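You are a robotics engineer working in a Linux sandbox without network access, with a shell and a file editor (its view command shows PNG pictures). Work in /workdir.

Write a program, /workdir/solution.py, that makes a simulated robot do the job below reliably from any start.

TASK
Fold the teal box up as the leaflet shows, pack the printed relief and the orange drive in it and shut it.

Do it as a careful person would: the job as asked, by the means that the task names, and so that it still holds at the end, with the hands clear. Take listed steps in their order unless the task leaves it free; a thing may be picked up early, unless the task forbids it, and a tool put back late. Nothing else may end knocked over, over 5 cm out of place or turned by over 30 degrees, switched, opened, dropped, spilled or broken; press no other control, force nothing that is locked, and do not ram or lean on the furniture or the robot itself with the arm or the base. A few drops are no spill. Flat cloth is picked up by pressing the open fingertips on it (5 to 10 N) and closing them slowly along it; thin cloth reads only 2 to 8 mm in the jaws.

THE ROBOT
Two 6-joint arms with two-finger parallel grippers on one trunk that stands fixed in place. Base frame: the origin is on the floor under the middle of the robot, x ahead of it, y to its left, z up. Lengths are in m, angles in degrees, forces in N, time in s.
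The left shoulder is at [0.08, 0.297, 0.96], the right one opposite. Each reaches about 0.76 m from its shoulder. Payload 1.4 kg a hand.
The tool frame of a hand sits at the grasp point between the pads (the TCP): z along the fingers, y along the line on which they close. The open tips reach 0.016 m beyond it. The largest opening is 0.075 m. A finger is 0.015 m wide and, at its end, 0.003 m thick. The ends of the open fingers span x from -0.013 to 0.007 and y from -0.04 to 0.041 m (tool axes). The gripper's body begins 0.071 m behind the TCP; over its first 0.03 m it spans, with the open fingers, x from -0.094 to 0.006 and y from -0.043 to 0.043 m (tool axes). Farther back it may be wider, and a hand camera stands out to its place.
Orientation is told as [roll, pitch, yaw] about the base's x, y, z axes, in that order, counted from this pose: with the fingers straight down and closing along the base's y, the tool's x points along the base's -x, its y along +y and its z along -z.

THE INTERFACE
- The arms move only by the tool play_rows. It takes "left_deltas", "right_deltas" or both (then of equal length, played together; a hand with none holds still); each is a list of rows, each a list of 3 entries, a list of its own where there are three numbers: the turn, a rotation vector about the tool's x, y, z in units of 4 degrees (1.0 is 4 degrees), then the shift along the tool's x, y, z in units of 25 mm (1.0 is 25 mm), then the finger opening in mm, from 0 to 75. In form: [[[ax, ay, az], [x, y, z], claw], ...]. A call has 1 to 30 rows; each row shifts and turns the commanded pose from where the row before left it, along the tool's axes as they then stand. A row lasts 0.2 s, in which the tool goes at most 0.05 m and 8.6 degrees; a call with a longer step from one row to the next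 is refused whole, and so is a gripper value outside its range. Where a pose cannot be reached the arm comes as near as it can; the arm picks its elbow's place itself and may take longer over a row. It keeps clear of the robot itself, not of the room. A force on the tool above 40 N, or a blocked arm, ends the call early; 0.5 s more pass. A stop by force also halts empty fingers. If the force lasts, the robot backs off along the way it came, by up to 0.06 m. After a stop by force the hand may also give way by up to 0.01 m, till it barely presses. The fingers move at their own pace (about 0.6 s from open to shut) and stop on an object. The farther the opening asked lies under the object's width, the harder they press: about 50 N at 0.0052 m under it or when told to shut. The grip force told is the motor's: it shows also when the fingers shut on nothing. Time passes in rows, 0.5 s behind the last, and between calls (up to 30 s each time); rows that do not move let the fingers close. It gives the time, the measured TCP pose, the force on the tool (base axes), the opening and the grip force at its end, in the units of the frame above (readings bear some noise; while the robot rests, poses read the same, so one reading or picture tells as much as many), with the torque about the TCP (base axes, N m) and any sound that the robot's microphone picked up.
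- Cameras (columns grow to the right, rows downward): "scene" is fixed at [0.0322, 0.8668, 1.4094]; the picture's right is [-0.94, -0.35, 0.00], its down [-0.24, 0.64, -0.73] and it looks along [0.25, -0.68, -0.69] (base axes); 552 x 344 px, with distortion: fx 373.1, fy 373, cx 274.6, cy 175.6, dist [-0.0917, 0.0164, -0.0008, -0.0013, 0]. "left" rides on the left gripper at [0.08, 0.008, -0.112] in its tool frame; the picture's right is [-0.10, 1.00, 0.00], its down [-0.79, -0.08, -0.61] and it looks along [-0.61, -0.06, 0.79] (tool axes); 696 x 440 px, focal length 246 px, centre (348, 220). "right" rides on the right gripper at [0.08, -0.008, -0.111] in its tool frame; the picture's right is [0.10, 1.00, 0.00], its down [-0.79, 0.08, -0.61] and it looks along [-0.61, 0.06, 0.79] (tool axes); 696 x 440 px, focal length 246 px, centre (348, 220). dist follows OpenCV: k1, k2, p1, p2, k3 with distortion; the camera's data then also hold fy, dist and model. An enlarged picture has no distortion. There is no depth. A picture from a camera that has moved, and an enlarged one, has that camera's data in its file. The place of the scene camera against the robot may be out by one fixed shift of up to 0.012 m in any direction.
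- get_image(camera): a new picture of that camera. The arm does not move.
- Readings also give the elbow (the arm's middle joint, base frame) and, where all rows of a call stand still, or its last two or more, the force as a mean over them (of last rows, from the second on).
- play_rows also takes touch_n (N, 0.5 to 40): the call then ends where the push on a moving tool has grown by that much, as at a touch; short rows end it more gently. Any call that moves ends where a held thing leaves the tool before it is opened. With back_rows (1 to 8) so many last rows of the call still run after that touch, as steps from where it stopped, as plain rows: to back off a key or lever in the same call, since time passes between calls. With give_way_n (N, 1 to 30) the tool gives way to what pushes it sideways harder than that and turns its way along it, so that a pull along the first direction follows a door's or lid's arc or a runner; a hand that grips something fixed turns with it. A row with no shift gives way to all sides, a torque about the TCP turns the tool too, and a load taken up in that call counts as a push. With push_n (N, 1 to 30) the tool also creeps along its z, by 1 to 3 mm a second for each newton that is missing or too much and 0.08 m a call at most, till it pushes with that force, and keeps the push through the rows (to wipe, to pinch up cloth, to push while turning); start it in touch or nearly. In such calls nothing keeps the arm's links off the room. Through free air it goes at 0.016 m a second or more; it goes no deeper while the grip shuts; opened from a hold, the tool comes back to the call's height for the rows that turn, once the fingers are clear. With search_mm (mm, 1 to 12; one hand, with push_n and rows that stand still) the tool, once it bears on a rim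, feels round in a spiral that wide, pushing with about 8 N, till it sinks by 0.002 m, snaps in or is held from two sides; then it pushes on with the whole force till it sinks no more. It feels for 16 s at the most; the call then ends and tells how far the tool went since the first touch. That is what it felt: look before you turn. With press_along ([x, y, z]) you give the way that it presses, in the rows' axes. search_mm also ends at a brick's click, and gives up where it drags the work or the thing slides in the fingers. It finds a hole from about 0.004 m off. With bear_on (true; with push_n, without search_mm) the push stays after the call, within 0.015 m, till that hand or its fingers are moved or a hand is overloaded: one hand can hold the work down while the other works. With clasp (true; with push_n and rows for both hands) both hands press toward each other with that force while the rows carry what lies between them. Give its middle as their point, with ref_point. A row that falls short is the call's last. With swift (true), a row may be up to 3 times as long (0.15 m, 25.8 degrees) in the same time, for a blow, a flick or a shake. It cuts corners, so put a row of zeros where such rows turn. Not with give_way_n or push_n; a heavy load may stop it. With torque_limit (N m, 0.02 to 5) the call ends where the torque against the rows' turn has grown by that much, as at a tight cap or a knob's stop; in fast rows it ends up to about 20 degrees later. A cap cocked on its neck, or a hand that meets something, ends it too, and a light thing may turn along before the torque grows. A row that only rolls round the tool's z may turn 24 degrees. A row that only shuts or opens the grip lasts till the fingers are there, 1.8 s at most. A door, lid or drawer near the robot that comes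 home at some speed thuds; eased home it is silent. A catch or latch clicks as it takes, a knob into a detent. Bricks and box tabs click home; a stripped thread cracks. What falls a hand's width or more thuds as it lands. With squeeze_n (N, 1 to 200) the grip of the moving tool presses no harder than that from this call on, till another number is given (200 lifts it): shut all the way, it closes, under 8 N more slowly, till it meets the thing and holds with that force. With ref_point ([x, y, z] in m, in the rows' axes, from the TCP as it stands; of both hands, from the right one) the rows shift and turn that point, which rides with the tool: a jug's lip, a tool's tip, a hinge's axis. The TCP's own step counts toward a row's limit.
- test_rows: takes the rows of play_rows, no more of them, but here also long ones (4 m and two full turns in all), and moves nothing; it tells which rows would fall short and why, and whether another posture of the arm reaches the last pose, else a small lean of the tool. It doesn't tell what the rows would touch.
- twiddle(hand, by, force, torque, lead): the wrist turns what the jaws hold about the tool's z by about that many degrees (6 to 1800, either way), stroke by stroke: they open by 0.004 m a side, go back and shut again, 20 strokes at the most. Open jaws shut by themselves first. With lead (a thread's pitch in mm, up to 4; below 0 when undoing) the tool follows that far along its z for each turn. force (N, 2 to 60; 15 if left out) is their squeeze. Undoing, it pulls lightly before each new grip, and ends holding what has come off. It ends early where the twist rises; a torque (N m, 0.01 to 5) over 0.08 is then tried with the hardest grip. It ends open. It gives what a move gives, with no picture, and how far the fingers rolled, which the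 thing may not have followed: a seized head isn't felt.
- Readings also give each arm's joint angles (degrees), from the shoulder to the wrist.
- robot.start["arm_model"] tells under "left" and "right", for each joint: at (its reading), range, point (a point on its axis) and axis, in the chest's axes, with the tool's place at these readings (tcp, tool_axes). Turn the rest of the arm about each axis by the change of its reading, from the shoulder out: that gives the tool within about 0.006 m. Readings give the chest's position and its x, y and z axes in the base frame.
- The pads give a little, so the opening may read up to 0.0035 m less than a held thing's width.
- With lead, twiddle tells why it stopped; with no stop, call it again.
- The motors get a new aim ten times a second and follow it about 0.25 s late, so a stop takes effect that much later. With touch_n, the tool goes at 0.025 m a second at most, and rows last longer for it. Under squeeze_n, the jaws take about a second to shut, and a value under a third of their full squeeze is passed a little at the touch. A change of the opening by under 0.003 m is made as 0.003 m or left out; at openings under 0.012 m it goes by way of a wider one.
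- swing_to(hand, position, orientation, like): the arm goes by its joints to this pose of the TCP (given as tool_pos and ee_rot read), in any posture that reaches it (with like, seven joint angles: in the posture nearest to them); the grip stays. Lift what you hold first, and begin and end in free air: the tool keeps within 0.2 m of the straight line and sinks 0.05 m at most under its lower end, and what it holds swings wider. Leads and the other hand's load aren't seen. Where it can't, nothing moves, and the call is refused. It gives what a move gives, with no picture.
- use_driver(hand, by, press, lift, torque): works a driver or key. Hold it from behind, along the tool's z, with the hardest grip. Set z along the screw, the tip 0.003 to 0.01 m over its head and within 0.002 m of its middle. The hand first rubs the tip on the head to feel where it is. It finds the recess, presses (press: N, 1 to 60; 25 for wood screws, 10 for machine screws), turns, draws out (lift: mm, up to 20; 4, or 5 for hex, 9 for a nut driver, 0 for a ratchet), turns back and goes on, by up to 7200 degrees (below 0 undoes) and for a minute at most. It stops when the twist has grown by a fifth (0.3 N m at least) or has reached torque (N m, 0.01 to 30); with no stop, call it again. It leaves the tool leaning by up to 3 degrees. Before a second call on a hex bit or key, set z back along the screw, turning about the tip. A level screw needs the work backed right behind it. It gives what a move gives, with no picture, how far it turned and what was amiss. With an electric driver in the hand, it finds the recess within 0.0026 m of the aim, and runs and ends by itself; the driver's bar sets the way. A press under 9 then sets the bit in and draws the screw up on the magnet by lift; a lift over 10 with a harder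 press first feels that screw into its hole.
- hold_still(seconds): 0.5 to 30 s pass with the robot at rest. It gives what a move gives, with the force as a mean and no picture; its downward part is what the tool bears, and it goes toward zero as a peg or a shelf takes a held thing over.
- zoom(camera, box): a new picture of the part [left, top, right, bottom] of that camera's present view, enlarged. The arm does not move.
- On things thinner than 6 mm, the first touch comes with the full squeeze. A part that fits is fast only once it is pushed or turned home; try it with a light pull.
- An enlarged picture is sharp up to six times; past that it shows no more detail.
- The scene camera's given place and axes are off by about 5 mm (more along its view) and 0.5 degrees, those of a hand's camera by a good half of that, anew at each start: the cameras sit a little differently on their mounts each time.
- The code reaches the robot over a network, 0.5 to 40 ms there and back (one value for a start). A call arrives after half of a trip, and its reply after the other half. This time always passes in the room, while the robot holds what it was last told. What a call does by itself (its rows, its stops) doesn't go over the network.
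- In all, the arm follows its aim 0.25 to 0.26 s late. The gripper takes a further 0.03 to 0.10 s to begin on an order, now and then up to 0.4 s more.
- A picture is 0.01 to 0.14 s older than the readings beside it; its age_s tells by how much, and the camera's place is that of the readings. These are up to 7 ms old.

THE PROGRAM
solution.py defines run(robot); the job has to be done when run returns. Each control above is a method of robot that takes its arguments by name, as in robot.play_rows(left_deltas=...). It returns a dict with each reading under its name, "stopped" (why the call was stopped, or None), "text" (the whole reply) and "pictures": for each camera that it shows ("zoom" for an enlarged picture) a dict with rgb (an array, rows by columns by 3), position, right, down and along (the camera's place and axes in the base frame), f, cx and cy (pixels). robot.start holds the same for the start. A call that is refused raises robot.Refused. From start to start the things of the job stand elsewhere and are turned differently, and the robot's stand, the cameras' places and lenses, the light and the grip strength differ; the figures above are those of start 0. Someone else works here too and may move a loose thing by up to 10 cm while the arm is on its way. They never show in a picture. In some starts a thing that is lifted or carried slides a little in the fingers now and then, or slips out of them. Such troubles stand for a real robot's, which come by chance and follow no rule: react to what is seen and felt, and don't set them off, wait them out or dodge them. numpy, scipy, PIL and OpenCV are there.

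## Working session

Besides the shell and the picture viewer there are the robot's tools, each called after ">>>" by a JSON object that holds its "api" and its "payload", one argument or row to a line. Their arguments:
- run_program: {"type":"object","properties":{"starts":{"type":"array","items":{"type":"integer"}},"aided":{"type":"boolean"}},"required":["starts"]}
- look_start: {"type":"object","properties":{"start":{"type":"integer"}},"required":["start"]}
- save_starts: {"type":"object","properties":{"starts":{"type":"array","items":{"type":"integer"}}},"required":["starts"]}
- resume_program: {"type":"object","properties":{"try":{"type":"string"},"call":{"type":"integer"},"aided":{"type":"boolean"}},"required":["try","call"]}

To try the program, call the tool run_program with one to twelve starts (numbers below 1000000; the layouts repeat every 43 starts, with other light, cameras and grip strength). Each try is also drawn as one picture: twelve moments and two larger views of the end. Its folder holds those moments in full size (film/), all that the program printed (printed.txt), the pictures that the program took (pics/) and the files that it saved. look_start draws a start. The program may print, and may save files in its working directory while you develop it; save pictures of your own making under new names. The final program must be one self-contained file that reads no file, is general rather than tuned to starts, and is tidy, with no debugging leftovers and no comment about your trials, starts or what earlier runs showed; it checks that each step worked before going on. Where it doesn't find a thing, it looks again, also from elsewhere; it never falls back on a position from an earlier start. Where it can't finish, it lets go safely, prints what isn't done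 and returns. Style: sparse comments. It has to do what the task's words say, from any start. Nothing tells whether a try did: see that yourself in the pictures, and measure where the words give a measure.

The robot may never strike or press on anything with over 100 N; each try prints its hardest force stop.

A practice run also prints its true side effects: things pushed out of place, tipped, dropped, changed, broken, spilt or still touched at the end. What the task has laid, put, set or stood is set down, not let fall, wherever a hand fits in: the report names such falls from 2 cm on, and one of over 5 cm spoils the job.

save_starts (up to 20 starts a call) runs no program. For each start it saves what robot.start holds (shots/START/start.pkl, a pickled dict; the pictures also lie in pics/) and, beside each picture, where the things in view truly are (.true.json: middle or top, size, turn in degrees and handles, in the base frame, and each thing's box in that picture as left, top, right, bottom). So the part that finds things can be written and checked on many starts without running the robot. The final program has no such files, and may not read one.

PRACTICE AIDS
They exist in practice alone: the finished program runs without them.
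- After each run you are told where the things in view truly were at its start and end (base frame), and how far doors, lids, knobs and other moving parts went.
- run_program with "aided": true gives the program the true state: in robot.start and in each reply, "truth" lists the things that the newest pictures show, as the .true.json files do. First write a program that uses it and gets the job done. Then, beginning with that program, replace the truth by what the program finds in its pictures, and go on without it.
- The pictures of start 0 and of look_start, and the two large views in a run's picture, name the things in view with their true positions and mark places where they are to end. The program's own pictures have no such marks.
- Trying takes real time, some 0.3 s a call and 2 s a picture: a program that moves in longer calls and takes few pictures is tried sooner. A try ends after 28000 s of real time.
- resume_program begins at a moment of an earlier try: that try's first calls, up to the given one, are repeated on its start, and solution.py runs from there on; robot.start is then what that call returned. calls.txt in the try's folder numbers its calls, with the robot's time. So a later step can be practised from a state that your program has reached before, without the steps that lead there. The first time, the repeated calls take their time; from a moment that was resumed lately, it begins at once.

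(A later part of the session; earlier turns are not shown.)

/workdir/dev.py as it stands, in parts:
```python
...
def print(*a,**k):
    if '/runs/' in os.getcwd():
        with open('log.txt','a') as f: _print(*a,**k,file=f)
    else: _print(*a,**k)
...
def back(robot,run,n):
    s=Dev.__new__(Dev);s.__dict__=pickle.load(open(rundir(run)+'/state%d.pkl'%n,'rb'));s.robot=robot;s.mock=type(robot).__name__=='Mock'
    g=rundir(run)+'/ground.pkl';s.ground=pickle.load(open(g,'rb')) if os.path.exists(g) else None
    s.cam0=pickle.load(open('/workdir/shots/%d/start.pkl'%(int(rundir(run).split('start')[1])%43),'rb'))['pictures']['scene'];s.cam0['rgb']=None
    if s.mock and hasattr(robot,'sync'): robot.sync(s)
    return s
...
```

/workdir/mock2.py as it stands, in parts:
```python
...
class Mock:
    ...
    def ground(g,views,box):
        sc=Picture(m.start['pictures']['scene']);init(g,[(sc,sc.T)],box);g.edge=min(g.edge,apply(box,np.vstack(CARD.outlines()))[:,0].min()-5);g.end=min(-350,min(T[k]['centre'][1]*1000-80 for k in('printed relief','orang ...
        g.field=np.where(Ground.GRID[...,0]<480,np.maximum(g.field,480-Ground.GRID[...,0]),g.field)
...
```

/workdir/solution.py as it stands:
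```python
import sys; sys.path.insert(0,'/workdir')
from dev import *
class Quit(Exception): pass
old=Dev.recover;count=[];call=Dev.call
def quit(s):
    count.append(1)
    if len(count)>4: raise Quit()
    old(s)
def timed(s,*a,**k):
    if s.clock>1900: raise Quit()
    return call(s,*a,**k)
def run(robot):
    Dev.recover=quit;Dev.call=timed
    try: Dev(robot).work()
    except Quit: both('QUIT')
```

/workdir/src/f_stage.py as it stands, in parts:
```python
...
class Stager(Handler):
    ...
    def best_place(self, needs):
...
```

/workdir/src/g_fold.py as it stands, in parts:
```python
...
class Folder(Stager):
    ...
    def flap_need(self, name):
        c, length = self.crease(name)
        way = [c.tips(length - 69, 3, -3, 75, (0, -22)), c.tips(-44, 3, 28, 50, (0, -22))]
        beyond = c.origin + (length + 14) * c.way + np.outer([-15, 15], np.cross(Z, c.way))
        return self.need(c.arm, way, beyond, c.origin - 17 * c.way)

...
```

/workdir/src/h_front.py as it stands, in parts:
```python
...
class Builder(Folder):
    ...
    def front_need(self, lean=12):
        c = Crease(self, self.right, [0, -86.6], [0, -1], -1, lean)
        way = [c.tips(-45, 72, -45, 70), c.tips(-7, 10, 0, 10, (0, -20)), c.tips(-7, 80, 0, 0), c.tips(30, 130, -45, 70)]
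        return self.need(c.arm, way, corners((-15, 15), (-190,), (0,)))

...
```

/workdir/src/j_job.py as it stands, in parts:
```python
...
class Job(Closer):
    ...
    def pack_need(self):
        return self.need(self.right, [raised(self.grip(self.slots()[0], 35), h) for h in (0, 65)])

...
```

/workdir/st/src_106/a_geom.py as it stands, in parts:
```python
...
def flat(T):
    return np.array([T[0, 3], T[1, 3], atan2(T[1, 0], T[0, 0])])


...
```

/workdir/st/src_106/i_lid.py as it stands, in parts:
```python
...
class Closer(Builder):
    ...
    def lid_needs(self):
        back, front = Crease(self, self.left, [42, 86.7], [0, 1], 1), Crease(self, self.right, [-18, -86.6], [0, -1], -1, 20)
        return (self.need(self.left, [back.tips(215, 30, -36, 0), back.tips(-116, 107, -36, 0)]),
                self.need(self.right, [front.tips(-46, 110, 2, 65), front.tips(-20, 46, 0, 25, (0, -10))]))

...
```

```bash
cd /workdir; grep -hE "drag|ground" mk/11.txt mk/20.txt mk/7.txt mk/4.txt mk/24.txt | cut -c1-100; sed -n 1,80p mock2.py | cut -c1-220
```

```text
ground 295.0 -350 [760, 755, 750, 0]
15 >> drag [390. 140.   0.] t=33
ground 258.91360475902127 -350 [800, 715, 690, 650]
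15 >> drag [380. 140.   0.] t=33
ground 266.5222438352833 -350 [720, 695, 700, 0]
15 >> drag [380. 140.   0.] t=36
26 >> drag [380. 140.   0.] t=55
37 >> drag [380. 140.   0.] t=74
48 >> drag [380. 140.   0.] t=89
ground 280.29233371534934 -350 [690, 660, 670, 0]
15 >> drag [380. 140.   0.] t=33
ground 275.0 -350 [725, 730, 730, 0]
15 >> drag [380. 140.   0.] t=33
from dev import *
import runpy
cur=[]
class Mock:
    class Refused(Exception): pass
    def __init__(s,st):
        s.start=pickle.load(open(f'/workdir/shots/{st}/start.pkl','rb'));T={}
        for c in ('scene','left','right'):
            for t in json.load(open(f'/workdir/shots/{st}/pics/000_{c}.true.json'))['things']: T[t['name']]=t
        s.start['truth']=list(T.values());s.A={h:Arm(s.start,h) for h in('left','right')};s.q={h:s.A[h].q for h in s.A};s.g={h:75 for h in s.A};s.t=0;s.pics=0
    def sync(s,b):
        for a in b.arms: s.q[a.hand]=a.sent.copy();s.g[a.hand]=a.gap
    def reply(s):
        r=dict(stopped=None,text='',clock=s.t,pictures={})
        for h,a in s.A.items():
            q=s.q[h]
            if cur and getattr(cur[0],h).wrench.any(): q=getattr(cur[0],h).meant
            T=a.chain(q)[0]
            r.update({h+'_tool_pos':T[:3,3]/1000,h+'_ee_rot':Rotation.from_matrix(T[:3,:3]@np.diag([-1,1,-1])).as_euler('xyz',degrees=True),h+'_joint angles':np.insert(q,2,0),h+'_wrist_force':[0,0,0],h+'_torque':[0,0,0],
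        return r
    def play_rows(s,**k):
        for h,a in s.A.items():
            T=a.chain(s.q[h])[0]
            for w,d,g in k.get(h+'_deltas',[]):
                if norm(w)*4>8.6 or norm(d)>2: raise s.Refused('step')
                T=T@shift(np.r_[np.array(d)*25,np.array(w)*4]);s.g[h]=g;s.q[h]=a.inverse(T,s.q[h])[0];s.t+=.2
        s.t+=.5;return s.reply()
    def hold_still(s,seconds): s.t+=seconds;return s.reply()
    def get_image(s,camera): s.pics+=1;return dict(pictures={camera:s.start['pictures'][camera]})
    def zoom(s,camera,box): return dict(pictures={'zoom':s.start['pictures'][camera]})
    def look(s,b,arm,scans):
        s.pics+=1;f0=b.angle('front')
        for sc in scans:
            if isinstance(sc,tuple): b.angles[sc[0]]=min(max(b.angle(sc[0])*1.5+(90 if 'ear' in sc[0] else 25),sc[1]),sc[2],67 if sc[0]=='lid' else 61 if sc[0]=='flap' else 78 if sc[0]=='top' else 90)
            elif len(sc)>1: b.angles.update({k:np.percentile([o[k] for o in sc],55) for k in sc[0]})
            else: b.angles.update(sc[0])
            if not isinstance(sc,tuple):
                if 'inner' in sc[0]: b.angles.update(front=90,top=85,inner=95);b.clicks+=1
                elif 'front' in sc[0]: b.angles['front']=min(f0+20,55)
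                if 'back' in sc[0] and len(sc)>40: b.angles.update(back=89,lid=91)
        return dict(count=100,share=1,sd={k:1 for k in NM.values()})
def fake(m):
    from t8 import P
    T={t['name']:t for t in m.start['truth']};st=int(sys.argv[1])
    def find_box(s): s.box=P(T['teal box']);return [(s.left.bent(),s.sight(s.left,0))]
    def spy(s,thing,pic,eye,share=0):
        if thing.pose is None: thing.pose=P(T['printed relief' if thing.name=='relief' else 'orange drive'])
        return True
    def find(t,*a): return (1,1,t.pose) if a[2][tuple(np.int32((t.pose[:2,3]-Ground.CORNER)/5))] else None
    init=Ground.__init__
    def ground(g,views,box):
        sc=Picture(m.start['pictures']['scene']);init(g,[(sc,sc.T)],box);g.edge=min(g.edge,apply(box,np.vstack(CARD.outlines()))[:,0].min()-5);g.end=min(-350,min(T[k]['centre'][1]*1000-80 for k in('printed relief','orang
        g.field=np.where(Ground.GRID[...,0]<480,np.maximum(g.field,480-Ground.GRID[...,0]),g.field)
    slide=Dev.slide
    def sl(s,arm,path,*a): slide(s,arm,path,*a);return path[-1]@inv(path[0])
    rd=Arm.read
    def read(a,r):
        rd(a,r)
        if a.hand=='right' and abs(a.opening-40)<.01: a.opening=50
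    Dev.find_box=find_box;Dev.spy=spy;Thing.find=find;Ground.__init__=ground;Dev.slide=sl;Dev.adjust=lambda s,a,v,b:b;Arm.read=read
    pic=Picture(m.start['pictures']['left']);Dev.picture=lambda s,*a:s.views.append((pic,s.left,s.left.q)) or pic
if __name__=='__main__':
    m=Mock(int(sys.argv[1]));fake(m);lo={};cm=Arm.command;cl=Dev.call
    def call(s,*a,**k): cur[:]=[s];return cl(s,*a,**k)
    def command(a,T,gap,W):
        try: c=cm(a,T,gap,W)
        except Stopped:
            print('UNREACH',[f.name for f in __import__('traceback').extract_stack()[-6:-1]],T[:3,3],T[:3,2]*10,a.meant,a.joints(T,a.meant)[0]);raise
        if cur:
            s=cur[0];fn=next((f.name for f in __import__('traceback').extract_stack()[::-1] if f.name not in('command','go','travel','resync','<listcomp>')),'')
            def put(k,v): lo[fn+k]=min(lo.get(fn+k,(999,)),(int(v),s.n,a.hand[0],*np.int32(T[:3,3]).tolist()))
            d=apart(s);w=a.chain(c[:6])[1][3:,0].min();mg=min(*(c[:6]-a.limits[0]),*(a.limits[1]-c[:6]));miss=a.joints(T,a.meant)[1]
            if d<25: put(' apart',d)
            if w<229: put(' wrist',w)
            if mg<.5: put(' limit j%d'%np.minimum(c[:6]-a.limits[0],a.limits[1]-c[:6]).argmin(),-miss)
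            elif miss>1: put(' miss',-miss)
        return c
    Arm.command=command;Dev.call=call;t0=time.time()
    try: runpy.run_path(sys.argv[2] if len(sys.argv)>2 else 'solution.py')['run'](m)
    finally: print('time %.0f pics %d cpu %.0f'%(m.t,m.pics,time.time()-t0),lo)
```

```bash
cd /workdir; cat > /tmp/t.py <<'EOF'
import sys;sys.path.insert(0,'/workdir')
from dev import *
for st,n in ((11,860),(20,597),(7,200),(4,200),(23,200),(14,200)):
    s=back(None,(106,st),n)
    for a in s.arms: a.caution=0
    s.angles={}
    print(st,'edge',s.ground.edge)
    N={k:s.flap_need(k) for k in ('side+','side-','wing+','wing-','flap','top')};N['front']=s.front_need();N['pack']=s.pack_need();N['l1'],N['l2']=s.lid_needs()
    for names in (('side+','side-','wing+','wing-','front'),('side+','side-'),('side-',),('front','top'),('wing+','wing-','pack','l1','l2'),('wing+','wing-'),('wing+',),('wing-',),('flap','wing-','pack','l1','l2')):
        sl,B=s.best_place([N[k] for k in names]);print('  ',names,'%.1f'%sl,flat(B))
EOF
python3 /tmp/t.py
```

```text
11 edge 305.0
   ('side+', 'side-', 'wing+', 'wing-', 'front') 14.5 [400. 140.   0.]
   ('side+', 'side-') 14.5 [400. 140.   0.]
   ('side-',) 14.5 [400. 140.   0.]
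   ('front', 'top') 15.0 [380. 140.   0.]
   ('wing+', 'wing-', 'pack', 'l1', 'l2') 12.6 [410. 122.   4.]
   ('wing+', 'wing-') 18.9 [400. 140.   0.]
   ('wing+',) 15.0 [380. 140.   0.]
   ('wing-',) 18.9 [400. 140.   0.]
   ('flap', 'wing-', 'pack', 'l1', 'l2') 12.6 [410. 122.   4.]
20 edge 300.0
   ('side+', 'side-', 'wing+', 'wing-', 'front') 19.5 [400. 140.   0.]
   ('side+', 'side-') 19.5 [400. 140.   0.]
   ('side-',) 19.5 [400. 140.   0.]
   ('front', 'top') 20.0 [380. 140.   0.]
   ('wing+', 'wing-', 'pack', 'l1', 'l2') 12.7 [410. 122.   4.]
   ('wing+', 'wing-') 13.9 [390. 140.   0.]
   ('wing+',) 20.0 [380. 140.   0.]
   ('wing-',) 13.9 [390. 140.   0.]
   ('flap', 'wing-', 'pack', 'l1', 'l2') 12.7 [410. 122.   4.]
7 edge 285.0
   ('side+', 'side-', 'wing+', 'wing-', 'front') 14.5 [380. 140.   0.]
   ('side+', 'side-') 14.5 [380. 140.   0.]
   ('side-',) 14.5 [380. 140.   0.]
   ('front', 'top') 28.0 [380. 140.   0.]
   ('wing+', 'wing-', 'pack', 'l1', 'l2') 13.9 [380. 140.   0.]
   ('wing+', 'wing-') 18.9 [380. 140.   0.]
   ('wing+',) 32.0 [380. 140.   0.]
   ('wing-',) 18.9 [380. 140.   0.]
   ('flap', 'wing-', 'pack', 'l1', 'l2') 13.9 [380. 140.   0.]
4 edge 295.0
   ('side+', 'side-', 'wing+', 'wing-', 'front') 14.5 [390. 140.   0.]
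   ('side+', 'side-') 14.5 [390. 140.   0.]
   ('side-',) 14.5 [390. 140.   0.]
   ('front', 'top') 25.0 [380. 140.   0.]
   ('wing+', 'wing-', 'pack', 'l1', 'l2') 13.6 [400. 140.   4.]
   ('wing+', 'wing-') 18.9 [390. 140.   0.]
   ('wing+',) 25.0 [380. 140.   0.]
   ('wing-',) 18.9 [390. 140.   0.]
   ('flap', 'wing-', 'pack', 'l1', 'l2') 13.6 [400. 140.   4.]
23 edge 140.0
   ('side+', 'side-', 'wing+', 'wing-', 'front') 30.2 [380. 140.   0.]
   ('side+', 'side-') 32.0 [380. 140.   0.]
   ('side-',) 32.0 [380. 140.   0.]
   ('front', 'top') 30.2 [380. 140.   0.]
   ('wing+', 'wing-', 'pack', 'l1', 'l2') 12.2 [380. 140.   0.]
   ('wing+', 'wing-') 32.0 [380. 140.   0.]
   ('wing+',) 32.0 [380. 140.   0.]
   ('wing-',) 32.0 [380. 140.   0.]
   ('flap', 'wing-', 'pack', 'l1', 'l2') 12.2 [380. 140.   0.]
14 edge 145.0
   ('side+', 'side-', 'wing+', 'wing-', 'front') 17.7 [380. 140.   0.]
   ('side+', 'side-') 17.7 [380. 140.   0.]
   ('side-',) 22.7 [380. 140.   0.]
   ('front', 'top') 22.7 [380. 140.   0.]
   ('wing+', 'wing-', 'pack', 'l1', 'l2') 14.0 [380. 122.   4.]
   ('wing+', 'wing-') 22.7 [380. 140.   0.]
   ('wing+',) 22.7 [380. 140.   0.]
   ('wing-',) 22.7 [380. 140.   0.]
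   ('flap', 'wing-', 'pack', 'l1', 'l2') 14.0 [380. 122.   4.]
```

>>> {"api": "run_program", "payload": {
  "starts": [20,11,10,7,23,1,6,9,12,13,15,19],
  "aided": true
}}

```text
start 20: the program ran to its end; ended at 1655 s after 912 calls; force stops 1, the hardest at 40 N; side effects: none; picture: runs/107_start20/film.png
truly, at the start (base frame, m): teal box middle [0.424, 0.122, 0.741], turned 11.0 degrees; printed relief middle [0.537, -0.167, 0.752], turned -105.0 degrees; teal box inside top [0.424, 0.124, 0.743], turned 11.0 degrees; orange drive middle [0.697, -0.128, 0.749], turned -67.0 degrees; teal box left side middle [0.322, 0.104, 0.741], turned to 0.0 degrees (shut 90.0, open 0.0); teal box left front ear middle [0.343, -0.005, 0.741], turned to -0.0 degrees (shut 90.0, open 0.0); teal box left back ear middle [0.303, 0.209, 0.741], turned to 0.0 degrees (shut 90.0, open 0.0); teal box front wall middle [0.444, 0.016, 0.741], turned to -0.0 degrees (shut 90.0, open 0.0); teal box back wall middle [0.404, 0.229, 0.741], turned to -0.0 degrees (shut 90.0, open 0.0); teal box wall top middle [0.448, -0.008, 0.741], turned to -0.0 degrees (shut 90.0, open 0.0); teal box inner wall middle [0.453, -0.033, 0.741], turned to 0.0 degrees (shut 90.0, open 0.0); teal box right side middle [0.525, 0.141, 0.741], turned to 0.0 degrees (shut 90.0, open 0.0); teal box left lid wing middle [0.293, 0.316, 0.741], turned to 0.0 degrees (shut 90.0, open 0.0); teal box right front ear middle [0.545, 0.033, 0.741], turned to -0.0 degrees (shut 90.0, open 0.0); teal box right back ear middle [0.505, 0.247, 0.741], turned to 0.0 degrees (shut 90.0, open 0.0); teal box lid middle [0.385, 0.33, 0.741], turned to 0.0 degrees (shut 90.0, open 0.0)
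truly, at the end (base frame, m): teal box middle [0.412, 0.116, 0.741], turned 5.0 degrees; printed relief middle [0.445, 0.126, 0.755], turned -85.0 degrees; teal box inside top [0.412, 0.117, 0.743], turned 5.0 degrees; orange drive middle [0.378, 0.114, 0.752], turned 95.0 degrees; teal box left back ear middle [0.348, 0.194, 0.763], turned to 89.3 degrees (shut 90.0, open 0.0); teal box back wall middle [0.405, 0.203, 0.763], turned to 87.1 degrees (shut 90.0, open 0.0); teal box right back ear middle [0.462, 0.204, 0.763], turned to 89.4 degrees (shut 90.0, open 0.0); teal box left lid wing middle [0.338, 0.114, 0.768], turned to 100.8 degrees (shut 90.0, open 0.0); teal box lid middle [0.412, 0.123, 0.784], turned to 92.9 degrees (shut 90.0, open 0.0); teal box left side middle [0.331, 0.109, 0.763], turned to 89.4 degrees (shut 90.0, open 0.0); teal box right lid wing middle [0.488, 0.126, 0.768], turned to 93.3 degrees (shut 90.0, open 0.0); teal box right side middle [0.494, 0.122, 0.763], turned to 89.4 degrees (shut 90.0, open 0.0)
truly, parts that move: teal box left side turns from 90 (shut) to 0 (open) degrees: 0 at the start, 0 to 145.9 on the way, 89.4 at the end; teal box left front ear turns from 90 (shut) to 0 (open) degrees: -0 at the start, -22 to 150.1 on the way, 89.5 at the end; teal box left back ear turns from 90 (shut) to 0 (open) degrees: 0 at the start, -22.4 to 157.1 on the way, 89.3 at the end; teal box front wall turns from 90 (shut) to 0 (open) degrees: -0 at the start, -0.2 to 92.2 on the way, 89.3 at the end; teal box back wall turns from 90 (shut) to 0 (open) degrees: -0 at the start, -0.4 to 90.6 on the way, 87.1 at the end; teal box wall top turns from 90 (shut) to 0 (open) degrees: -0 at the start, -0.1 to 133.2 on the way, 92.3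 at the end; teal box inner wall turns from 90 (shut) to 0 (open) degrees: 0 at the start, -0.1 to 109.9 on the way, 86.7 at the end; teal box right side turns from 90 (shut) to 0 (open) degrees: 0 at the start, 0 to 148.3 on the way, 89.4 at the end
Trouble: a move was cut short: stopped in row 9 (left hand): the force on the tool passed its limit
Trouble: the wing does not stay up
Trouble: the wing does not stay up
The box is folded, packed and shut.

start 11: the program ran to its end; ended at 1118 s after 691 calls; force stops 0; side effects: none; picture: runs/107_start11/film.png
truly, at the start (base frame, m): teal box middle [0.446, 0.188, 0.741], turned 3.0 degrees; printed relief middle [0.534, -0.144, 0.752], turned -110.0 degrees; teal box inside top [0.446, 0.19, 0.743], turned 3.0 degrees; orange drive middle [0.668, -0.03, 0.749], turned 137.0 degrees; teal box left back ear middle [0.339, 0.291, 0.741], turned to 0.0 degrees (shut 90.0, open 0.0); teal box left side middle [0.343, 0.183, 0.741], turned to 0.0 degrees (shut 90.0, open 0.0); teal box back wall middle [0.442, 0.296, 0.741], turned to -0.0 degrees (shut 90.0, open 0.0); teal box left lid wing middle [0.343, 0.398, 0.741], turned to 0.0 degrees (shut 90.0, open 0.0); teal box left front ear middle [0.348, 0.073, 0.741], turned to -0.0 degrees (shut 90.0, open 0.0); teal box lid middle [0.437, 0.399, 0.741], turned to 0.0 degrees (shut 90.0, open 0.0); teal box front wall middle [0.451, 0.08, 0.741], turned to -0.0 degrees (shut 90.0, open 0.0); teal box wall top middle [0.452, 0.055, 0.741], turned to -0.0 degrees (shut 90.0, open 0.0); teal box right back ear middle [0.544, 0.3, 0.741], turned to 0.0 degrees (shut 90.0, open 0.0); teal box right side middle [0.549, 0.193, 0.741], turned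 to 0.0 degrees (shut 90.0, open 0.0); teal box inner wall middle [0.453, 0.031, 0.741], turned to 0.0 degrees (shut 90.0, open 0.0); teal box right lid wing middle [0.53, 0.406, 0.741], turned to 0.0 degrees (shut 90.0, open 0.0)
truly, at the end (base frame, m): teal box middle [0.396, 0.137, 0.741], turned -1.0 degrees; printed relief middle [0.428, 0.141, 0.755], turned -91.0 degrees; teal box inside top [0.397, 0.139, 0.743], turned -1.0 degrees; orange drive middle [0.359, 0.14, 0.752], turned -90.0 degrees; teal box left back ear middle [0.341, 0.222, 0.763], turned to 89.4 degrees (shut 90.0, open 0.0); teal box back wall middle [0.398, 0.225, 0.763], turned to 87.0 degrees (shut 90.0, open 0.0); teal box right back ear middle [0.455, 0.219, 0.763], turned to 89.3 degrees (shut 90.0, open 0.0); teal box left lid wing middle [0.319, 0.143, 0.768], turned to 88.0 degrees (shut 90.0, open 0.0); teal box lid middle [0.397, 0.144, 0.784], turned to 92.9 degrees (shut 90.0, open 0.0); teal box left side middle [0.315, 0.139, 0.763], turned to 89.2 degrees (shut 90.0, open 0.0); teal box right lid wing middle [0.473, 0.14, 0.768], turned to 93.4 degrees (shut 90.0, open 0.0); teal box right side middle [0.478, 0.136, 0.763], turned to 89.2 degrees (shut 90.0, open 0.0); teal box left front ear middle [0.34, 0.055, 0.763], turned to 89.5 degrees (shut 90.0, open 0.0); teal box lid flap middle [0.395, 0.062, 0.767], turned to 86.4 degrees (shut 90.0, open 0.0); teal box wall top middle [0.395, 0.054, 0.784], turned to 90.9 degrees (shut 90.0, open 0.0); teal box inner wall middle [0.395, 0.057, 0.763], turned to 88.2 degrees (shut 90.0, open 0.0)
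truly, parts that move: teal box left back ear turns from 90 (shut) to 0 (open) degrees: 0 at the start, -25.4 to 157 on the way, 89.4 at the end; teal box left side turns from 90 (shut) to 0 (open) degrees: 0 at the start, 0 to 147 on the way, 89.2 at the end; teal box back wall turns from 90 (shut) to 0 (open) degrees: -0 at the start, -0.4 to 90.6 on the way, 87 at the end; teal box left lid wing turns from 90 (shut) to 0 (open) degrees: 0 at the start, 0 to 148.5 on the way, 88 at the end; teal box left front ear turns from 90 (shut) to 0 (open) degrees: -0 at the start, -25 to 147.3 on the way, 89.5 at the end; teal box lid turns from 90 (shut) to 0 (open) degrees: 0 at the start, -1.3 to 92.9 on the way, 92.9 at the end; teal box front wall turns from 90 (shut) to 0 (open) degrees: -0 at the start, -0.2 to 94 on the way, 89.3 at the end; teal box wall top turns from 90 (shut) to 0 (open) degrees: -0 at the start, -0 to 136.5 on the way, 90.9 at the end
The box is folded, packed and shut.

start 10: the program ran to its end; ended at 1178 s after 745 calls; force stops 0; side effects: none; picture: runs/107_start10/film.png
truly, at the start (base frame, m): teal box middle [0.447, -0.016, 0.741], turned -27.0 degrees; printed relief middle [0.389, -0.267, 0.752], turned 79.0 degrees; teal box inside top [0.448, -0.014, 0.743], turned -27.0 degrees; orange drive middle [0.628, -0.201, 0.749], turned -34.0 degrees; teal box inner wall middle [0.376, -0.157, 0.741], turned to 0.0 degrees (shut 90.0, open 0.0); teal box wall top middle [0.387, -0.135, 0.741], turned to -0.0 degrees (shut 90.0, open 0.0); teal box front wall middle [0.398, -0.113, 0.741], turned to -0.0 degrees (shut 90.0, open 0.0); teal box left front ear middle [0.306, -0.068, 0.741], turned to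 -0.0 degrees (shut 90.0, open 0.0); teal box right front ear middle [0.489, -0.161, 0.741], turned to -0.0 degrees (shut 90.0, open 0.0); teal box left lid wing middle [0.46, 0.217, 0.741], turned to 0.0 degrees (shut 90.0, open 0.0); teal box left side middle [0.355, 0.03, 0.741], turned to 0.0 degrees (shut 90.0, open 0.0); teal box right side middle [0.539, -0.062, 0.741], turned to 0.0 degrees (shut 90.0, open 0.0); teal box left back ear middle [0.404, 0.126, 0.741], turned to 0.0 degrees (shut 90.0, open 0.0); teal box lid flap middle [0.587, 0.261, 0.741], turned to 0.0 degrees (shut 90.0, open 0.0); teal box lid middle [0.542, 0.173, 0.741], turned to 0.0 degrees (shut 90.0, open 0.0); teal box back wall middle [0.496, 0.081, 0.741], turned to -0.0 degrees (shut 90.0, open 0.0)
truly, at the end (base frame, m): teal box middle [0.382, 0.151, 0.741], turned 3.0 degrees; printed relief middle [0.414, 0.158, 0.755], turned 93.0 degrees; teal box inside top [0.381, 0.152, 0.743], turned 3.0 degrees; orange drive middle [0.347, 0.151, 0.752], turned 93.0 degrees; teal box left back ear middle [0.32, 0.232, 0.763], turned to 89.3 degrees (shut 90.0, open 0.0); teal box back wall middle [0.378, 0.238, 0.763], turned to 87.0 degrees (shut 90.0, open 0.0); teal box right back ear middle [0.435, 0.237, 0.763], turned to 89.3 degrees (shut 90.0, open 0.0); teal box lid middle [0.381, 0.158, 0.784], turned to 93.0 degrees (shut 90.0, open 0.0); teal box left lid wing middle [0.305, 0.151, 0.768], turned to 91.4 degrees (shut 90.0, open 0.0); teal box left side middle [0.3, 0.147, 0.763], turned to 89.1 degrees (shut 90.0, open 0.0); teal box right lid wing middle [0.458, 0.159, 0.768], turned to 91.2 degrees (shut 90.0, open 0.0); teal box right side middle [0.463, 0.154,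 0.763], turned to 89.1 degrees (shut 90.0, open 0.0); teal box wall top middle [0.385, 0.067, 0.785], turned to 88.9 degrees (shut 90.0, open 0.0); teal box lid flap middle [0.385, 0.075, 0.767], turned to 86.1 degrees (shut 90.0, open 0.0); teal box left front ear middle [0.331, 0.065, 0.763], turned to 89.5 degrees (shut 90.0, open 0.0); teal box inner wall middle [0.385, 0.071, 0.763], turned to 90.5 degrees (shut 90.0, open 0.0)
truly, parts that move: teal box inner wall turns from 90 (shut) to 0 (open) degrees: 0 at the start, -0.5 to 108.3 on the way, 90.5 at the end; teal box wall top turns from 90 (shut) to 0 (open) degrees: -0 at the start, -0 to 134.4 on the way, 88.9 at the end; teal box front wall turns from 90 (shut) to 0 (open) degrees: -0 at the start, -0.1 to 91.5 on the way, 89.3 at the end; teal box left front ear turns from 90 (shut) to 0 (open) degrees: -0 at the start, -12.1 to 150.2 on the way, 89.5 at the end; teal box right front ear turns from 90 (shut) to 0 (open) degrees: -0 at the start, -10.1 to 144.7 on the way, 89.5 at the end; teal box left lid wing turns from 90 (shut) to 0 (open) degrees: 0 at the start, 0 to 155.2 on the way, 91.4 at the end; teal box left side turns from 90 (shut) to 0 (open) degrees: 0 at the start, 0 to 141.9 on the way, 89.1 at the end; teal box right side turns from 90 (shut) to 0 (open) degrees: 0 at the start, 0 to 141 on the way, 89.1 at the end
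The box is folded, packed and shut.

start 7: the program ran to its end; ended at 543 s after 398 calls; force stops 1, the hardest at 40 N; side effects: none; picture: runs/107_start7/film.png
truly, at the start (base frame, m): teal box middle [0.464, 0.326, 0.741], turned 161.0 degrees; printed relief middle [0.418, -0.137, 0.752], turned -170.0 degrees; teal box inside top [0.464, 0.324, 0.743], turned 161.0 degrees; orange drive middle [0.6, -0.067, 0.749], turned 35.0 degrees; teal box right front ear middle [0.402, 0.464, 0.741], turned to -0.0 degrees (shut 90.0, open 0.0); teal box right side middle [0.367, 0.359, 0.741], turned to 0.0 degrees (shut 90.0, open 0.0); teal box inner wall middle [0.515, 0.475, 0.741], turned to 0.0 degrees (shut 90.0, open 0.0); teal box wall top middle [0.507, 0.452, 0.741], turned to 0.0 degrees (shut 90.0, open 0.0); teal box front wall middle [0.499, 0.429, 0.741], turned to -0.0 degrees (shut 90.0, open 0.0); teal box right back ear middle [0.332, 0.257, 0.741], turned to 0.0 degrees (shut 90.0, open 0.0); teal box left front ear middle [0.597, 0.398, 0.741], turned to -0.0 degrees (shut 90.0, open 0.0)
truly, at the end (base frame, m): teal box middle [0.356, 0.142, 0.741], turned -1.0 degrees; printed relief middle [0.418, -0.137, 0.752], turned -170.0 degrees; teal box inside top [0.356, 0.144, 0.743], turned -1.0 degrees; orange drive middle [0.6, -0.067, 0.749], turned 35.0 degrees; teal box right side middle [0.459, 0.141, 0.745], turned to 10.1 degrees (shut 90.0, open 0.0); teal box right back ear middle [0.459, 0.249, 0.745], turned to 0.3 degrees (shut 90.0, open 0.0); teal box back wall middle [0.357, 0.251, 0.742], turned to 0.1 degrees (shut 90.0, open 0.0); teal box right front ear middle [0.457, 0.031, 0.745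], turned to 0.2 degrees (shut 90.0, open 0.0); teal box front wall middle [0.355, 0.034, 0.742], turned to 0.5 degrees (shut 90.0, open 0.0); teal box right lid wing middle [0.451, 0.355, 0.742], turned to 0.3 degrees (shut 90.0, open 0.0); teal box wall top middle [0.354, 0.009, 0.742], turned to -0.0 degrees (shut 90.0, open 0.0); teal box left side middle [0.253, 0.143, 0.742], turned to 0.2 degrees (shut 90.0, open 0.0); teal box lid middle [0.358, 0.354, 0.742], turned to -0.1 degrees (shut 90.0, open 0.0); teal box inner wall middle [0.354, -0.015, 0.742], turned to -0.0 degrees (shut 90.0, open 0.0); teal box left back ear middle [0.254, 0.251, 0.742], turned to 0.1 degrees (shut 90.0, open 0.0); teal box left front ear middle [0.252, 0.033, 0.741], turned to -0.2 degrees (shut 90.0, open 0.0)
truly, parts that move: teal box right front ear turns from 90 (shut) to 0 (open) degrees: -0 at the start, -0 to 0.5 on the way, 0.2 at the end; teal box right side turns from 90 (shut) to 0 (open) degrees: 0 at the start, 0 to 11.3 on the way, 10.1 at the end; teal box inner wall turns from 90 (shut) to 0 (open) degrees: 0 at the start, 0 to 0 on the way, -0 at the end; teal box wall top turns from 90 (shut) to 0 (open) degrees: 0 at the start, 0 to 0 on the way, -0 at the end; teal box front wall turns from 90 (shut) to 0 (open) degrees: -0 at the start, -0.3 to 0.7 on the way, 0.5 at the end; teal box right back ear turns from 90 (shut) to 0 (open) degrees: 0 at the start, 0 to 0.3 on the way, 0.3 at the end; teal box left front ear turns from 90 (shut) to 0 (open) degrees: -0 at the start, -0.2 to 0.1 on the way, -0.2 at the end; teal box right lid wing turns from 90 (shut) to 0 (open) degrees: 0 at the start, 0 to 0.4 on the way, 0.3 at the end
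Trouble: the box has slid away
Trouble: the box has slid away
Trouble: the box has slid away
Trouble: a move was cut short: stopped in row 12 (left hand): the force on the tool passed its limi
Trouble: the box has slid away
QUIT

start 23: the program ran to its end; ended at 1358 s after 864 calls; force stops 1, the hardest at 40 N; side effects: none; picture: runs/107_start23/film.png
truly, at the start (base frame, m): teal box middle [0.327, 0.09, 0.741], turned -14.0 degrees; printed relief middle [0.517, -0.281, 0.752], turned 133.0 degrees; teal box inside top [0.327, 0.092, 0.743], turned -14.0 degrees; orange drive middle [0.383, -0.344, 0.749], turned -137.0 degrees; teal box back wall middle [0.354, 0.195, 0.741], turned to -0.0 degrees (shut 90.0, open 0.0); teal box left side middle [0.227, 0.116, 0.741], turned to 0.0 degrees (shut 90.0, open 0.0); teal box right side middle [0.427, 0.065, 0.741], turned to 0.0 degrees (shut 90.0, open 0.0); teal box front wall middle [0.3, -0.015, 0.741], turned to -0.0 degrees (shut 90.0, open 0.0); teal box left back ear middle [0.254, 0.22, 0.741], turned to 0.0 degrees (shut 90.0, open 0.0); teal box right back ear middle [0.453, 0.169, 0.741], turned to 0.0 degrees (shut 90.0, open 0.0); teal box wall top middle [0.294, -0.039, 0.741], turned to -0.0 degrees (shut 90.0, open 0.0); teal box left front ear middle [0.2, 0.009, 0.741], turned to -0.0 degrees (shut 90.0, open 0.0); teal box right front ear middle [0.4, -0.042, 0.741], turned to -0.0 degrees (shut 90.0, open 0.0); teal box inner wall middle [0.288, -0.062, 0.741], turned to 0.0 degrees (shut 90.0, open 0.0); teal box lid middle [0.379, 0.295, 0.741], turned to 0.0 degrees (shut 90.0, open 0.0); teal box left lid wing middle [0.289, 0.321, 0.741], turned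 to 0.0 degrees (shut 90.0, open 0.0)
truly, at the end (base frame, m): teal box middle [0.392, 0.13, 0.741], turned 2.0 degrees; printed relief middle [0.365, 0.132, 0.755], turned -87.0 degrees; teal box inside top [0.392, 0.132, 0.743], turned 2.0 degrees; orange drive middle [0.426, 0.137, 0.752], turned -87.0 degrees; teal box left back ear middle [0.331, 0.211, 0.763], turned to 89.3 degrees (shut 90.0, open 0.0); teal box back wall middle [0.388, 0.217, 0.763], turned to 87.1 degrees (shut 90.0, open 0.0); teal box right back ear middle [0.445, 0.216, 0.763], turned to 89.3 degrees (shut 90.0, open 0.0); teal box lid middle [0.391, 0.137, 0.784], turned to 93.2 degrees (shut 90.0, open 0.0); teal box left lid wing middle [0.315, 0.131, 0.768], turned to 91.2 degrees (shut 90.0, open 0.0); teal box left side middle [0.31, 0.126, 0.763], turned to 89.6 degrees (shut 90.0, open 0.0); teal box right lid wing middle [0.467, 0.137, 0.768], turned to 93.4 degrees (shut 90.0, open 0.0); teal box right side middle [0.473, 0.133, 0.763], turned to 89.3 degrees (shut 90.0, open 0.0); teal box lid flap middle [0.395, 0.055, 0.767], turned to 86.1 degrees (shut 90.0, open 0.0); teal box wall top middle [0.395, 0.046, 0.784], turned to 91.9 degrees (shut 90.0, open 0.0); teal box left front ear middle [0.341, 0.044, 0.763], turned to 89.5 degrees (shut 90.0, open 0.0); teal box inner wall middle [0.395, 0.05, 0.763], turned to 87.3 degrees (shut 90.0, open 0.0)
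truly, parts that move: teal box back wall turns from 90 (shut) to 0 (open) degrees: -0 at the start, -1 to 90.6 on the way, 87.1 at the end; teal box left side turns from 90 (shut) to 0 (open) degrees: 0 at the start, 0 to 148.5 on the way, 89.6 at the end; teal box right side turns from 90 (shut) to 0 (open) degrees: 0 at the start, 0 to 145.3 on the way, 89.3 at the end; teal box front wall turns from 90 (shut) to 0 (open) degrees: -0 at the start, -0.2 to 90.8 on the way, 89.3 at the end; teal box left back ear turns from 90 (shut) to 0 (open) degrees: 0 at the start, -28.7 to 153.6 on the way, 89.3 at the end; teal box right back ear turns from 90 (shut) to 0 (open) degrees: 0 at the start, -21.3 to 160.9 on the way, 89.3 at the end; teal box wall top turns from 90 (shut) to 0 (open) degrees: -0 at the start, -0 to 137 on the way, 91.9 at the end; teal box left front ear turns from 90 (shut) to 0 (open) degrees: -0 at the start, -28.2 to 149 on the way, 89.5 at the end
Trouble: a move was cut short: stopped in row 2 (right hand): the force on the tool passed its limi
The box is folded, packed and shut.

start 1: the program ran to its end; ended at 1409 s after 851 calls; force stops 0; side effects: none; picture: runs/107_start1/film.png
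truly, at the start (base frame, m): teal box middle [0.481, 0.116, 0.741], turned 25.0 degrees; printed relief middle [0.371, -0.123, 0.752], turned -95.0 degrees; teal box inside top [0.48, 0.117, 0.743], turned 25.0 degrees; orange drive middle [0.58, -0.307, 0.749], turned 36.0 degrees; teal box left back ear middle [0.342, 0.169, 0.741], turned to 0.0 degrees (shut 90.0, open 0.0); teal box left side middle [0.388, 0.072, 0.741], turned to 0.0 degrees (shut 90.0, open 0.0); teal box left lid wing middle [0.305, 0.27, 0.741], turned to 0.0 degrees (shut 90.0, open 0.0); teal box back wall middle [0.435, 0.214, 0.741], turned to -0.0 degrees (shut 90.0, open 0.0); teal box lid middle [0.391, 0.307, 0.741], turned to 0.0 degrees (shut 90.0, open 0.0); teal box left front ear middle [0.435, -0.028, 0.741], turned to -0.0 degrees (shut 90.0, open 0.0); teal box right back ear middle [0.528, 0.257, 0.741], turned to 0.0 degrees (shut 90.0, open 0.0); teal box lid flap middle [0.349, 0.396, 0.741], turned to 0.0 degrees (shut 90.0, open 0.0); teal box front wall middle [0.527, 0.018, 0.741], turned to -0.0 degrees (shut 90.0, open 0.0); teal box right lid wing middle [0.474, 0.349, 0.741], turned to 0.0 degrees (shut 90.0, open 0.0); teal box right side middle [0.574, 0.16, 0.741], turned to 0.0 degrees (shut 90.0, open 0.0); teal box wall top middle [0.538, -0.005, 0.741], turned to -0.0 degrees (shut 90.0, open 0.0)
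truly, at the end (base frame, m): teal box middle [0.409, 0.151, 0.741], turned 1.0 degrees; printed relief middle [0.439, 0.156, 0.755], turned -89.0 degrees; teal box inside top [0.409, 0.153, 0.743], turned 1.0 degrees; orange drive middle [0.374, 0.151, 0.752], turned 90.0 degrees; teal box left back ear middle [0.35, 0.234, 0.763], turned to 89.3 degrees (shut 90.0, open 0.0); teal box back wall middle [0.407, 0.239, 0.763], turned to 87.1 degrees (shut 90.0, open 0.0); teal box right back ear middle [0.465, 0.236, 0.763], turned to 89.3 degrees (shut 90.0, open 0.0); teal box left lid wing middle [0.332, 0.155, 0.768], turned to 92.9 degrees (shut 90.0, open 0.0); teal box left side middle [0.327, 0.15, 0.763], turned to 89.3 degrees (shut 90.0, open 0.0); teal box lid middle [0.409, 0.159, 0.784], turned to 93.0 degrees (shut 90.0, open 0.0); teal box right lid wing middle [0.483, 0.157, 0.768], turned to 97.9 degrees (shut 90.0, open 0.0); teal box right side middle [0.49, 0.153, 0.763], turned to 89.3 degrees (shut 90.0, open 0.0); teal box left front ear middle [0.355, 0.067, 0.763], turned to 89.5 degrees (shut 90.0, open 0.0); teal box wall top middle [0.41, 0.068, 0.784], turned to 91.6 degrees (shut 90.0, open 0.0); teal box lid flap middle [0.41, 0.076, 0.767], turned to 86.2 degrees (shut 90.0, open 0.0); teal box inner wall middle [0.41, 0.072, 0.763], turned to 87.6 degrees (shut 90.0, open 0.0)
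truly, parts that move: teal box left back ear turns from 90 (shut) to 0 (open) degrees: 0 at the start, -19 to 154.9 on the way, 89.3 at the end; teal box left side turns from 90 (shut) to 0 (open) degrees: 0 at the start, 0 to 144.6 on the way, 89.3 at the end; teal box left lid wing turns from 90 (shut) to 0 (open) degrees: 0 at the start, 0 to 156.6 on the way, 92.9 at the end; teal box back wall turns from 90 (shut) to 0 (open) degrees: -0 at the start, -0.4 to 90.6 on the way, 87.1 at the end; teal box lid turns from 90 (shut) to 0 (open) degrees: 0 at the start, -0.8 to 93 on the way, 93 at the end; teal box left front ear turns from 90 (shut) to 0 (open) degrees: -0 at the start, -18.6 to 153.7 on the way, 89.5 at the end; teal box right back ear turns from 90 (shut) to 0 (open) degrees: 0 at the start, -7.2 to 153.7 on the way, 89.3 at the end; teal box lid flap turns from 90 (shut) to 0 (open) degrees: 0 at the start, 0 to 109.8 on the way, 86.2 at the end
The box is folded, packed and shut.

start 6: the program ran to its end; ended at 1294 s after 827 calls; force stops 0; side effects: none; picture: runs/107_start6/film.png
truly, at the start (base frame, m): teal box middle [0.485, 0.207, 0.741], turned 22.0 degrees; printed relief middle [0.522, -0.043, 0.752], turned 5.0 degrees; teal box inside top [0.484, 0.209, 0.743], turned 22.0 degrees; orange drive middle [0.59, -0.161, 0.749], turned 99.0 degrees; teal box left back ear middle [0.35, 0.27, 0.741], turned to 0.0 degrees (shut 90.0, open 0.0); teal box left side middle [0.389, 0.169, 0.741], turned to 0.0 degrees (shut 90.0, open 0.0); teal box left lid wing middle [0.319, 0.372, 0.741], turned to 0.0 degrees (shut 90.0, open 0.0); teal box back wall middle [0.445, 0.308, 0.741], turned to -0.0 degrees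 (shut 90.0, open 0.0); teal box lid middle [0.407, 0.404, 0.741], turned to 0.0 degrees (shut 90.0, open 0.0); teal box left front ear middle [0.43, 0.067, 0.741], turned to -0.0 degrees (shut 90.0, open 0.0); teal box front wall middle [0.525, 0.107, 0.741], turned to -0.0 degrees (shut 90.0, open 0.0); teal box right back ear middle [0.541, 0.345, 0.741], turned to 0.0 degrees (shut 90.0, open 0.0); teal box lid flap middle [0.371, 0.495, 0.741], turned to 0.0 degrees (shut 90.0, open 0.0); teal box right side middle [0.581, 0.245, 0.741], turned to 0.0 degrees (shut 90.0, open 0.0); teal box wall top middle [0.534, 0.084, 0.741], turned to -0.0 degrees (shut 90.0, open 0.0); teal box right lid wing middle [0.493, 0.441, 0.741], turned to 0.0 degrees (shut 90.0, open 0.0)
truly, at the end (base frame, m): teal box middle [0.372, 0.132, 0.741], turned 0.0 degrees; printed relief middle [0.404, 0.137, 0.755], turned 91.0 degrees; teal box inside top [0.372, 0.134, 0.743], turned 0.0 degrees; orange drive middle [0.34, 0.14, 0.752], turned 91.0 degrees; teal box left back ear middle [0.314, 0.216, 0.763], turned to 89.3 degrees (shut 90.0, open 0.0); teal box back wall middle [0.371, 0.22, 0.763], turned to 87.0 degrees (shut 90.0, open 0.0); teal box right back ear middle [0.429, 0.216, 0.763], turned to 89.3 degrees (shut 90.0, open 0.0); teal box lid middle [0.372, 0.14, 0.784], turned to 93.2 degrees (shut 90.0, open 0.0); teal box left lid wing middle [0.294, 0.136, 0.768], turned to 87.4 degrees (shut 90.0, open 0.0); teal box left side middle [0.29, 0.132, 0.763], turned to 89.2 degrees (shut 90.0, open 0.0); teal box right lid wing middle [0.448, 0.137, 0.768], turned to 92.8 degrees (shut 90.0, open 0.0); teal box right side middle [0.454, 0.133, 0.763], turned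 to 89.2 degrees (shut 90.0, open 0.0); teal box lid flap middle [0.372, 0.057, 0.767], turned to 86.0 degrees (shut 90.0, open 0.0); teal box wall top middle [0.372, 0.049, 0.784], turned to 91.3 degrees (shut 90.0, open 0.0); teal box left front ear middle [0.318, 0.049, 0.763], turned to 89.5 degrees (shut 90.0, open 0.0); teal box inner wall middle [0.372, 0.053, 0.763], turned to 88.1 degrees (shut 90.0, open 0.0)
truly, parts that move: teal box left back ear turns from 90 (shut) to 0 (open) degrees: 0 at the start, -27 to 156.2 on the way, 89.3 at the end; teal box left side turns from 90 (shut) to 0 (open) degrees: 0 at the start, 0 to 147.5 on the way, 89.2 at the end; teal box left lid wing turns from 90 (shut) to 0 (open) degrees: 0 at the start, 0 to 147.5 on the way, 87.4 at the end; teal box back wall turns from 90 (shut) to 0 (open) degrees: -0 at the start, -0.7 to 90.6 on the way, 87 at the end; teal box lid turns from 90 (shut) to 0 (open) degrees: 0 at the start, -0.9 to 93.2 on the way, 93.2 at the end; teal box left front ear turns from 90 (shut) to 0 (open) degrees: -0 at the start, -26.6 to 147.7 on the way, 89.5 at the end; teal box front wall turns from 90 (shut) to 0 (open) degrees: -0 at the start, -0.2 to 90.6 on the way, 89.3 at the end; teal box right back ear turns from 90 (shut) to 0 (open) degrees: 0 at the start, -29.2 to 158.2 on the way, 89.3 at the end
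The box is folded, packed and shut.

start 9: the program ran to its end; ended at 1900 s after 1339 calls; force stops 1, the hardest at 40 N; side effects: scan box is still touched; scan box front is still touched; scan box roll is still touched; scan box inner is still touched; picture: runs/107_start9/film.png
truly, at the start (base frame, m): teal box middle [0.396, 0.174, 0.741], turned 18.0 degrees; printed relief middle [0.477, -0.208, 0.752], turned -137.0 degrees; teal box inside top [0.396, 0.176, 0.743], turned 18.0 degrees; orange drive middle [0.292, -0.022, 0.749], turned -43.0 degrees; teal box left side middle [0.298, 0.143, 0.741], turned to 0.0 degrees (shut 90.0, open 0.0); teal box left back ear middle [0.265, 0.245, 0.741], turned to 0.0 degrees (shut 90.0, open 0.0); teal box back wall middle [0.363, 0.277, 0.741], turned to -0.0 degrees (shut 90.0, open 0.0); teal box left front ear middle [0.332, 0.038, 0.741], turned to -0.0 degrees (shut 90.0, open 0.0); teal box front wall middle [0.43, 0.071, 0.741], turned to -0.0 degrees (shut 90.0, open 0.0); teal box left lid wing middle [0.241, 0.349, 0.741], turned to 0.0 degrees (shut 90.0, open 0.0); teal box wall top middle [0.437, 0.048, 0.741], turned to -0.0 degrees (shut 90.0, open 0.0); teal box right side middle [0.494, 0.206, 0.741], turned to 0.0 degrees (shut 90.0, open 0.0); teal box inner wall middle [0.445, 0.025, 0.741], turned to 0.0 degrees (shut 90.0, open 0.0); teal box lid middle [0.331, 0.375, 0.741], turned to 0.0 degrees (shut 90.0, open 0.0); teal box right back ear middle [0.461, 0.309, 0.741], turned to 0.0 degrees (shut 90.0, open 0.0); teal box right front ear middle [0.528, 0.101, 0.741], turned to -0.0 degrees (shut 90.0, open 0.0)
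truly, at the end (base frame, m): teal box middle [0.379, 0.123, 0.741], turned 8.0 degrees; printed relief middle [0.477, -0.208, 0.752], turned -137.0 degrees; teal box inside top [0.379, 0.125, 0.743], turned 8.0 degrees; orange drive middle [0.369, -0.187, 0.749], turned -130.0 degrees; teal box front wall middle [0.392, 0.035, 0.763], turned to 83.0 degrees (shut 90.0, open 0.0); teal box back wall middle [0.363, 0.23, 0.742], turned to 0.7 degrees (shut 90.0, open 0.0); teal box wall top middle [0.392, 0.032, 0.788], turned to 2.7 degrees (shut 90.0, open 0.0); teal box inner wall middle [0.389, 0.052, 0.794], turned to 86.0 degrees (shut 90.0, open 0.0); teal box left back ear middle [0.309, 0.199, 0.764], turned to 83.9 degrees (shut 90.0, open 0.0); teal box left front ear middle [0.336, 0.032, 0.764], turned to 88.8 degrees (shut 90.0, open 0.0); teal box right back ear middle [0.425, 0.213, 0.765], turned to 92.5 degrees (shut 90.0, open 0.0); teal box left side middle [0.297, 0.111, 0.763], turned to 87.1 degrees (shut 90.0, open 0.0); teal box right side middle [0.461, 0.135, 0.763], turned to 85.4 degrees (shut 90.0, open 0.0); teal box lid middle [0.348, 0.332, 0.742], turned to -0.5 degrees (shut 90.0, open 0.0); teal box left lid wing middle [0.255, 0.321, 0.742], turned to 0.0 degrees (shut 90.0, open 0.0); teal box right lid wing middle [0.44, 0.348, 0.742], turned to 0.0 degrees (shut 90.0, open 0.0)
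truly, parts that move: teal box left side turns from 90 (shut) to 0 (open) degrees: 0 at the start, 0 to 147.2 on the way, 87.1 at the end; teal box left back ear turns from 90 (shut) to 0 (open) degrees: 0 at the start, -25.9 to 158.8 on the way, 83.9 at the end; teal box back wall turns from 90 (shut) to 0 (open) degrees: -0 at the start, -1.5 to 8.1 on the way, 0.7 at the end; teal box left front ear turns from 90 (shut) to 0 (open) degrees: -0 at the start, -25.5 to 145.6 on the way, 88.8 at the end; teal box front wall turns from 90 (shut) to 0 (open) degrees: -0 at the start, -0.4 to 97 on the way, 83 at the end; teal box left lid wing turns from 90 (shut) to 0 (open) degrees: 0 at the start, 0 to 0.2 on the way, 0 at the end; teal box wall top turns from 90 (shut) to 0 (open) degrees: -0 at the start, -2.5 to 70.5 on the way, 2.7 at the end; teal box right side turns from 90 (shut) to 0 (open) degrees: 0 at the start, 0 to 144.2 on the way, 85.4 at the end
Trouble: the front wall does not lock
Trouble: the front wall does not lock
Trouble: the front wall does not lock
Trouble: a move was cut short: stopped in row 8 (left hand): the force on the tool passed its limit
QUIT

start 12: the program crashed; ended at 1285 s after 819 calls; force stops 0; side effects: none; picture: runs/107_start12/film.png
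truly, at the start (base frame, m): teal box middle [0.417, 0.125, 0.741], turned -10.0 degrees; printed relief middle [0.492, -0.099, 0.752], turned 74.0 degrees; teal box inside top [0.417, 0.126, 0.743], turned -10.0 degrees; orange drive middle [0.608, -0.139, 0.749], turned -93.0 degrees; teal box left side middle [0.315, 0.143, 0.741], turned to 0.0 degrees (shut 90.0, open 0.0); teal box left front ear middle [0.296, 0.034, 0.741], turned to -0.0 degrees (shut 90.0, open 0.0); teal box front wall middle [0.398, 0.018, 0.741], turned to -0.0 degrees (shut 90.0, open 0.0); teal box left back ear middle [0.334, 0.249, 0.741], turned to 0.0 degrees (shut 90.0, open 0.0); teal box wall top middle [0.394, -0.006, 0.741], turned to 0.0 degrees (shut 90.0, open 0.0); teal box inner wall middle [0.389, -0.03, 0.741], turned to 0.0 degrees (shut 90.0, open 0.0); teal box back wall middle [0.436, 0.231, 0.741], turned to -0.0 degrees (shut 90.0, open 0.0); teal box right side middle [0.518, 0.107, 0.741], turned to 0.0 degrees (shut 90.0, open 0.0); teal box right front ear middle [0.499, -0.002, 0.741], turned to -0.0 degrees (shut 90.0, open 0.0); teal box left lid wing middle [0.362, 0.352, 0.741], turned to 0.0 degrees (shut 90.0, open 0.0); teal box right back ear middle [0.537, 0.213, 0.741], turned to 0.0 degrees (shut 90.0, open 0.0); teal box lid middle [0.453, 0.333, 0.741], turned to 0.0 degrees (shut 90.0, open 0.0)
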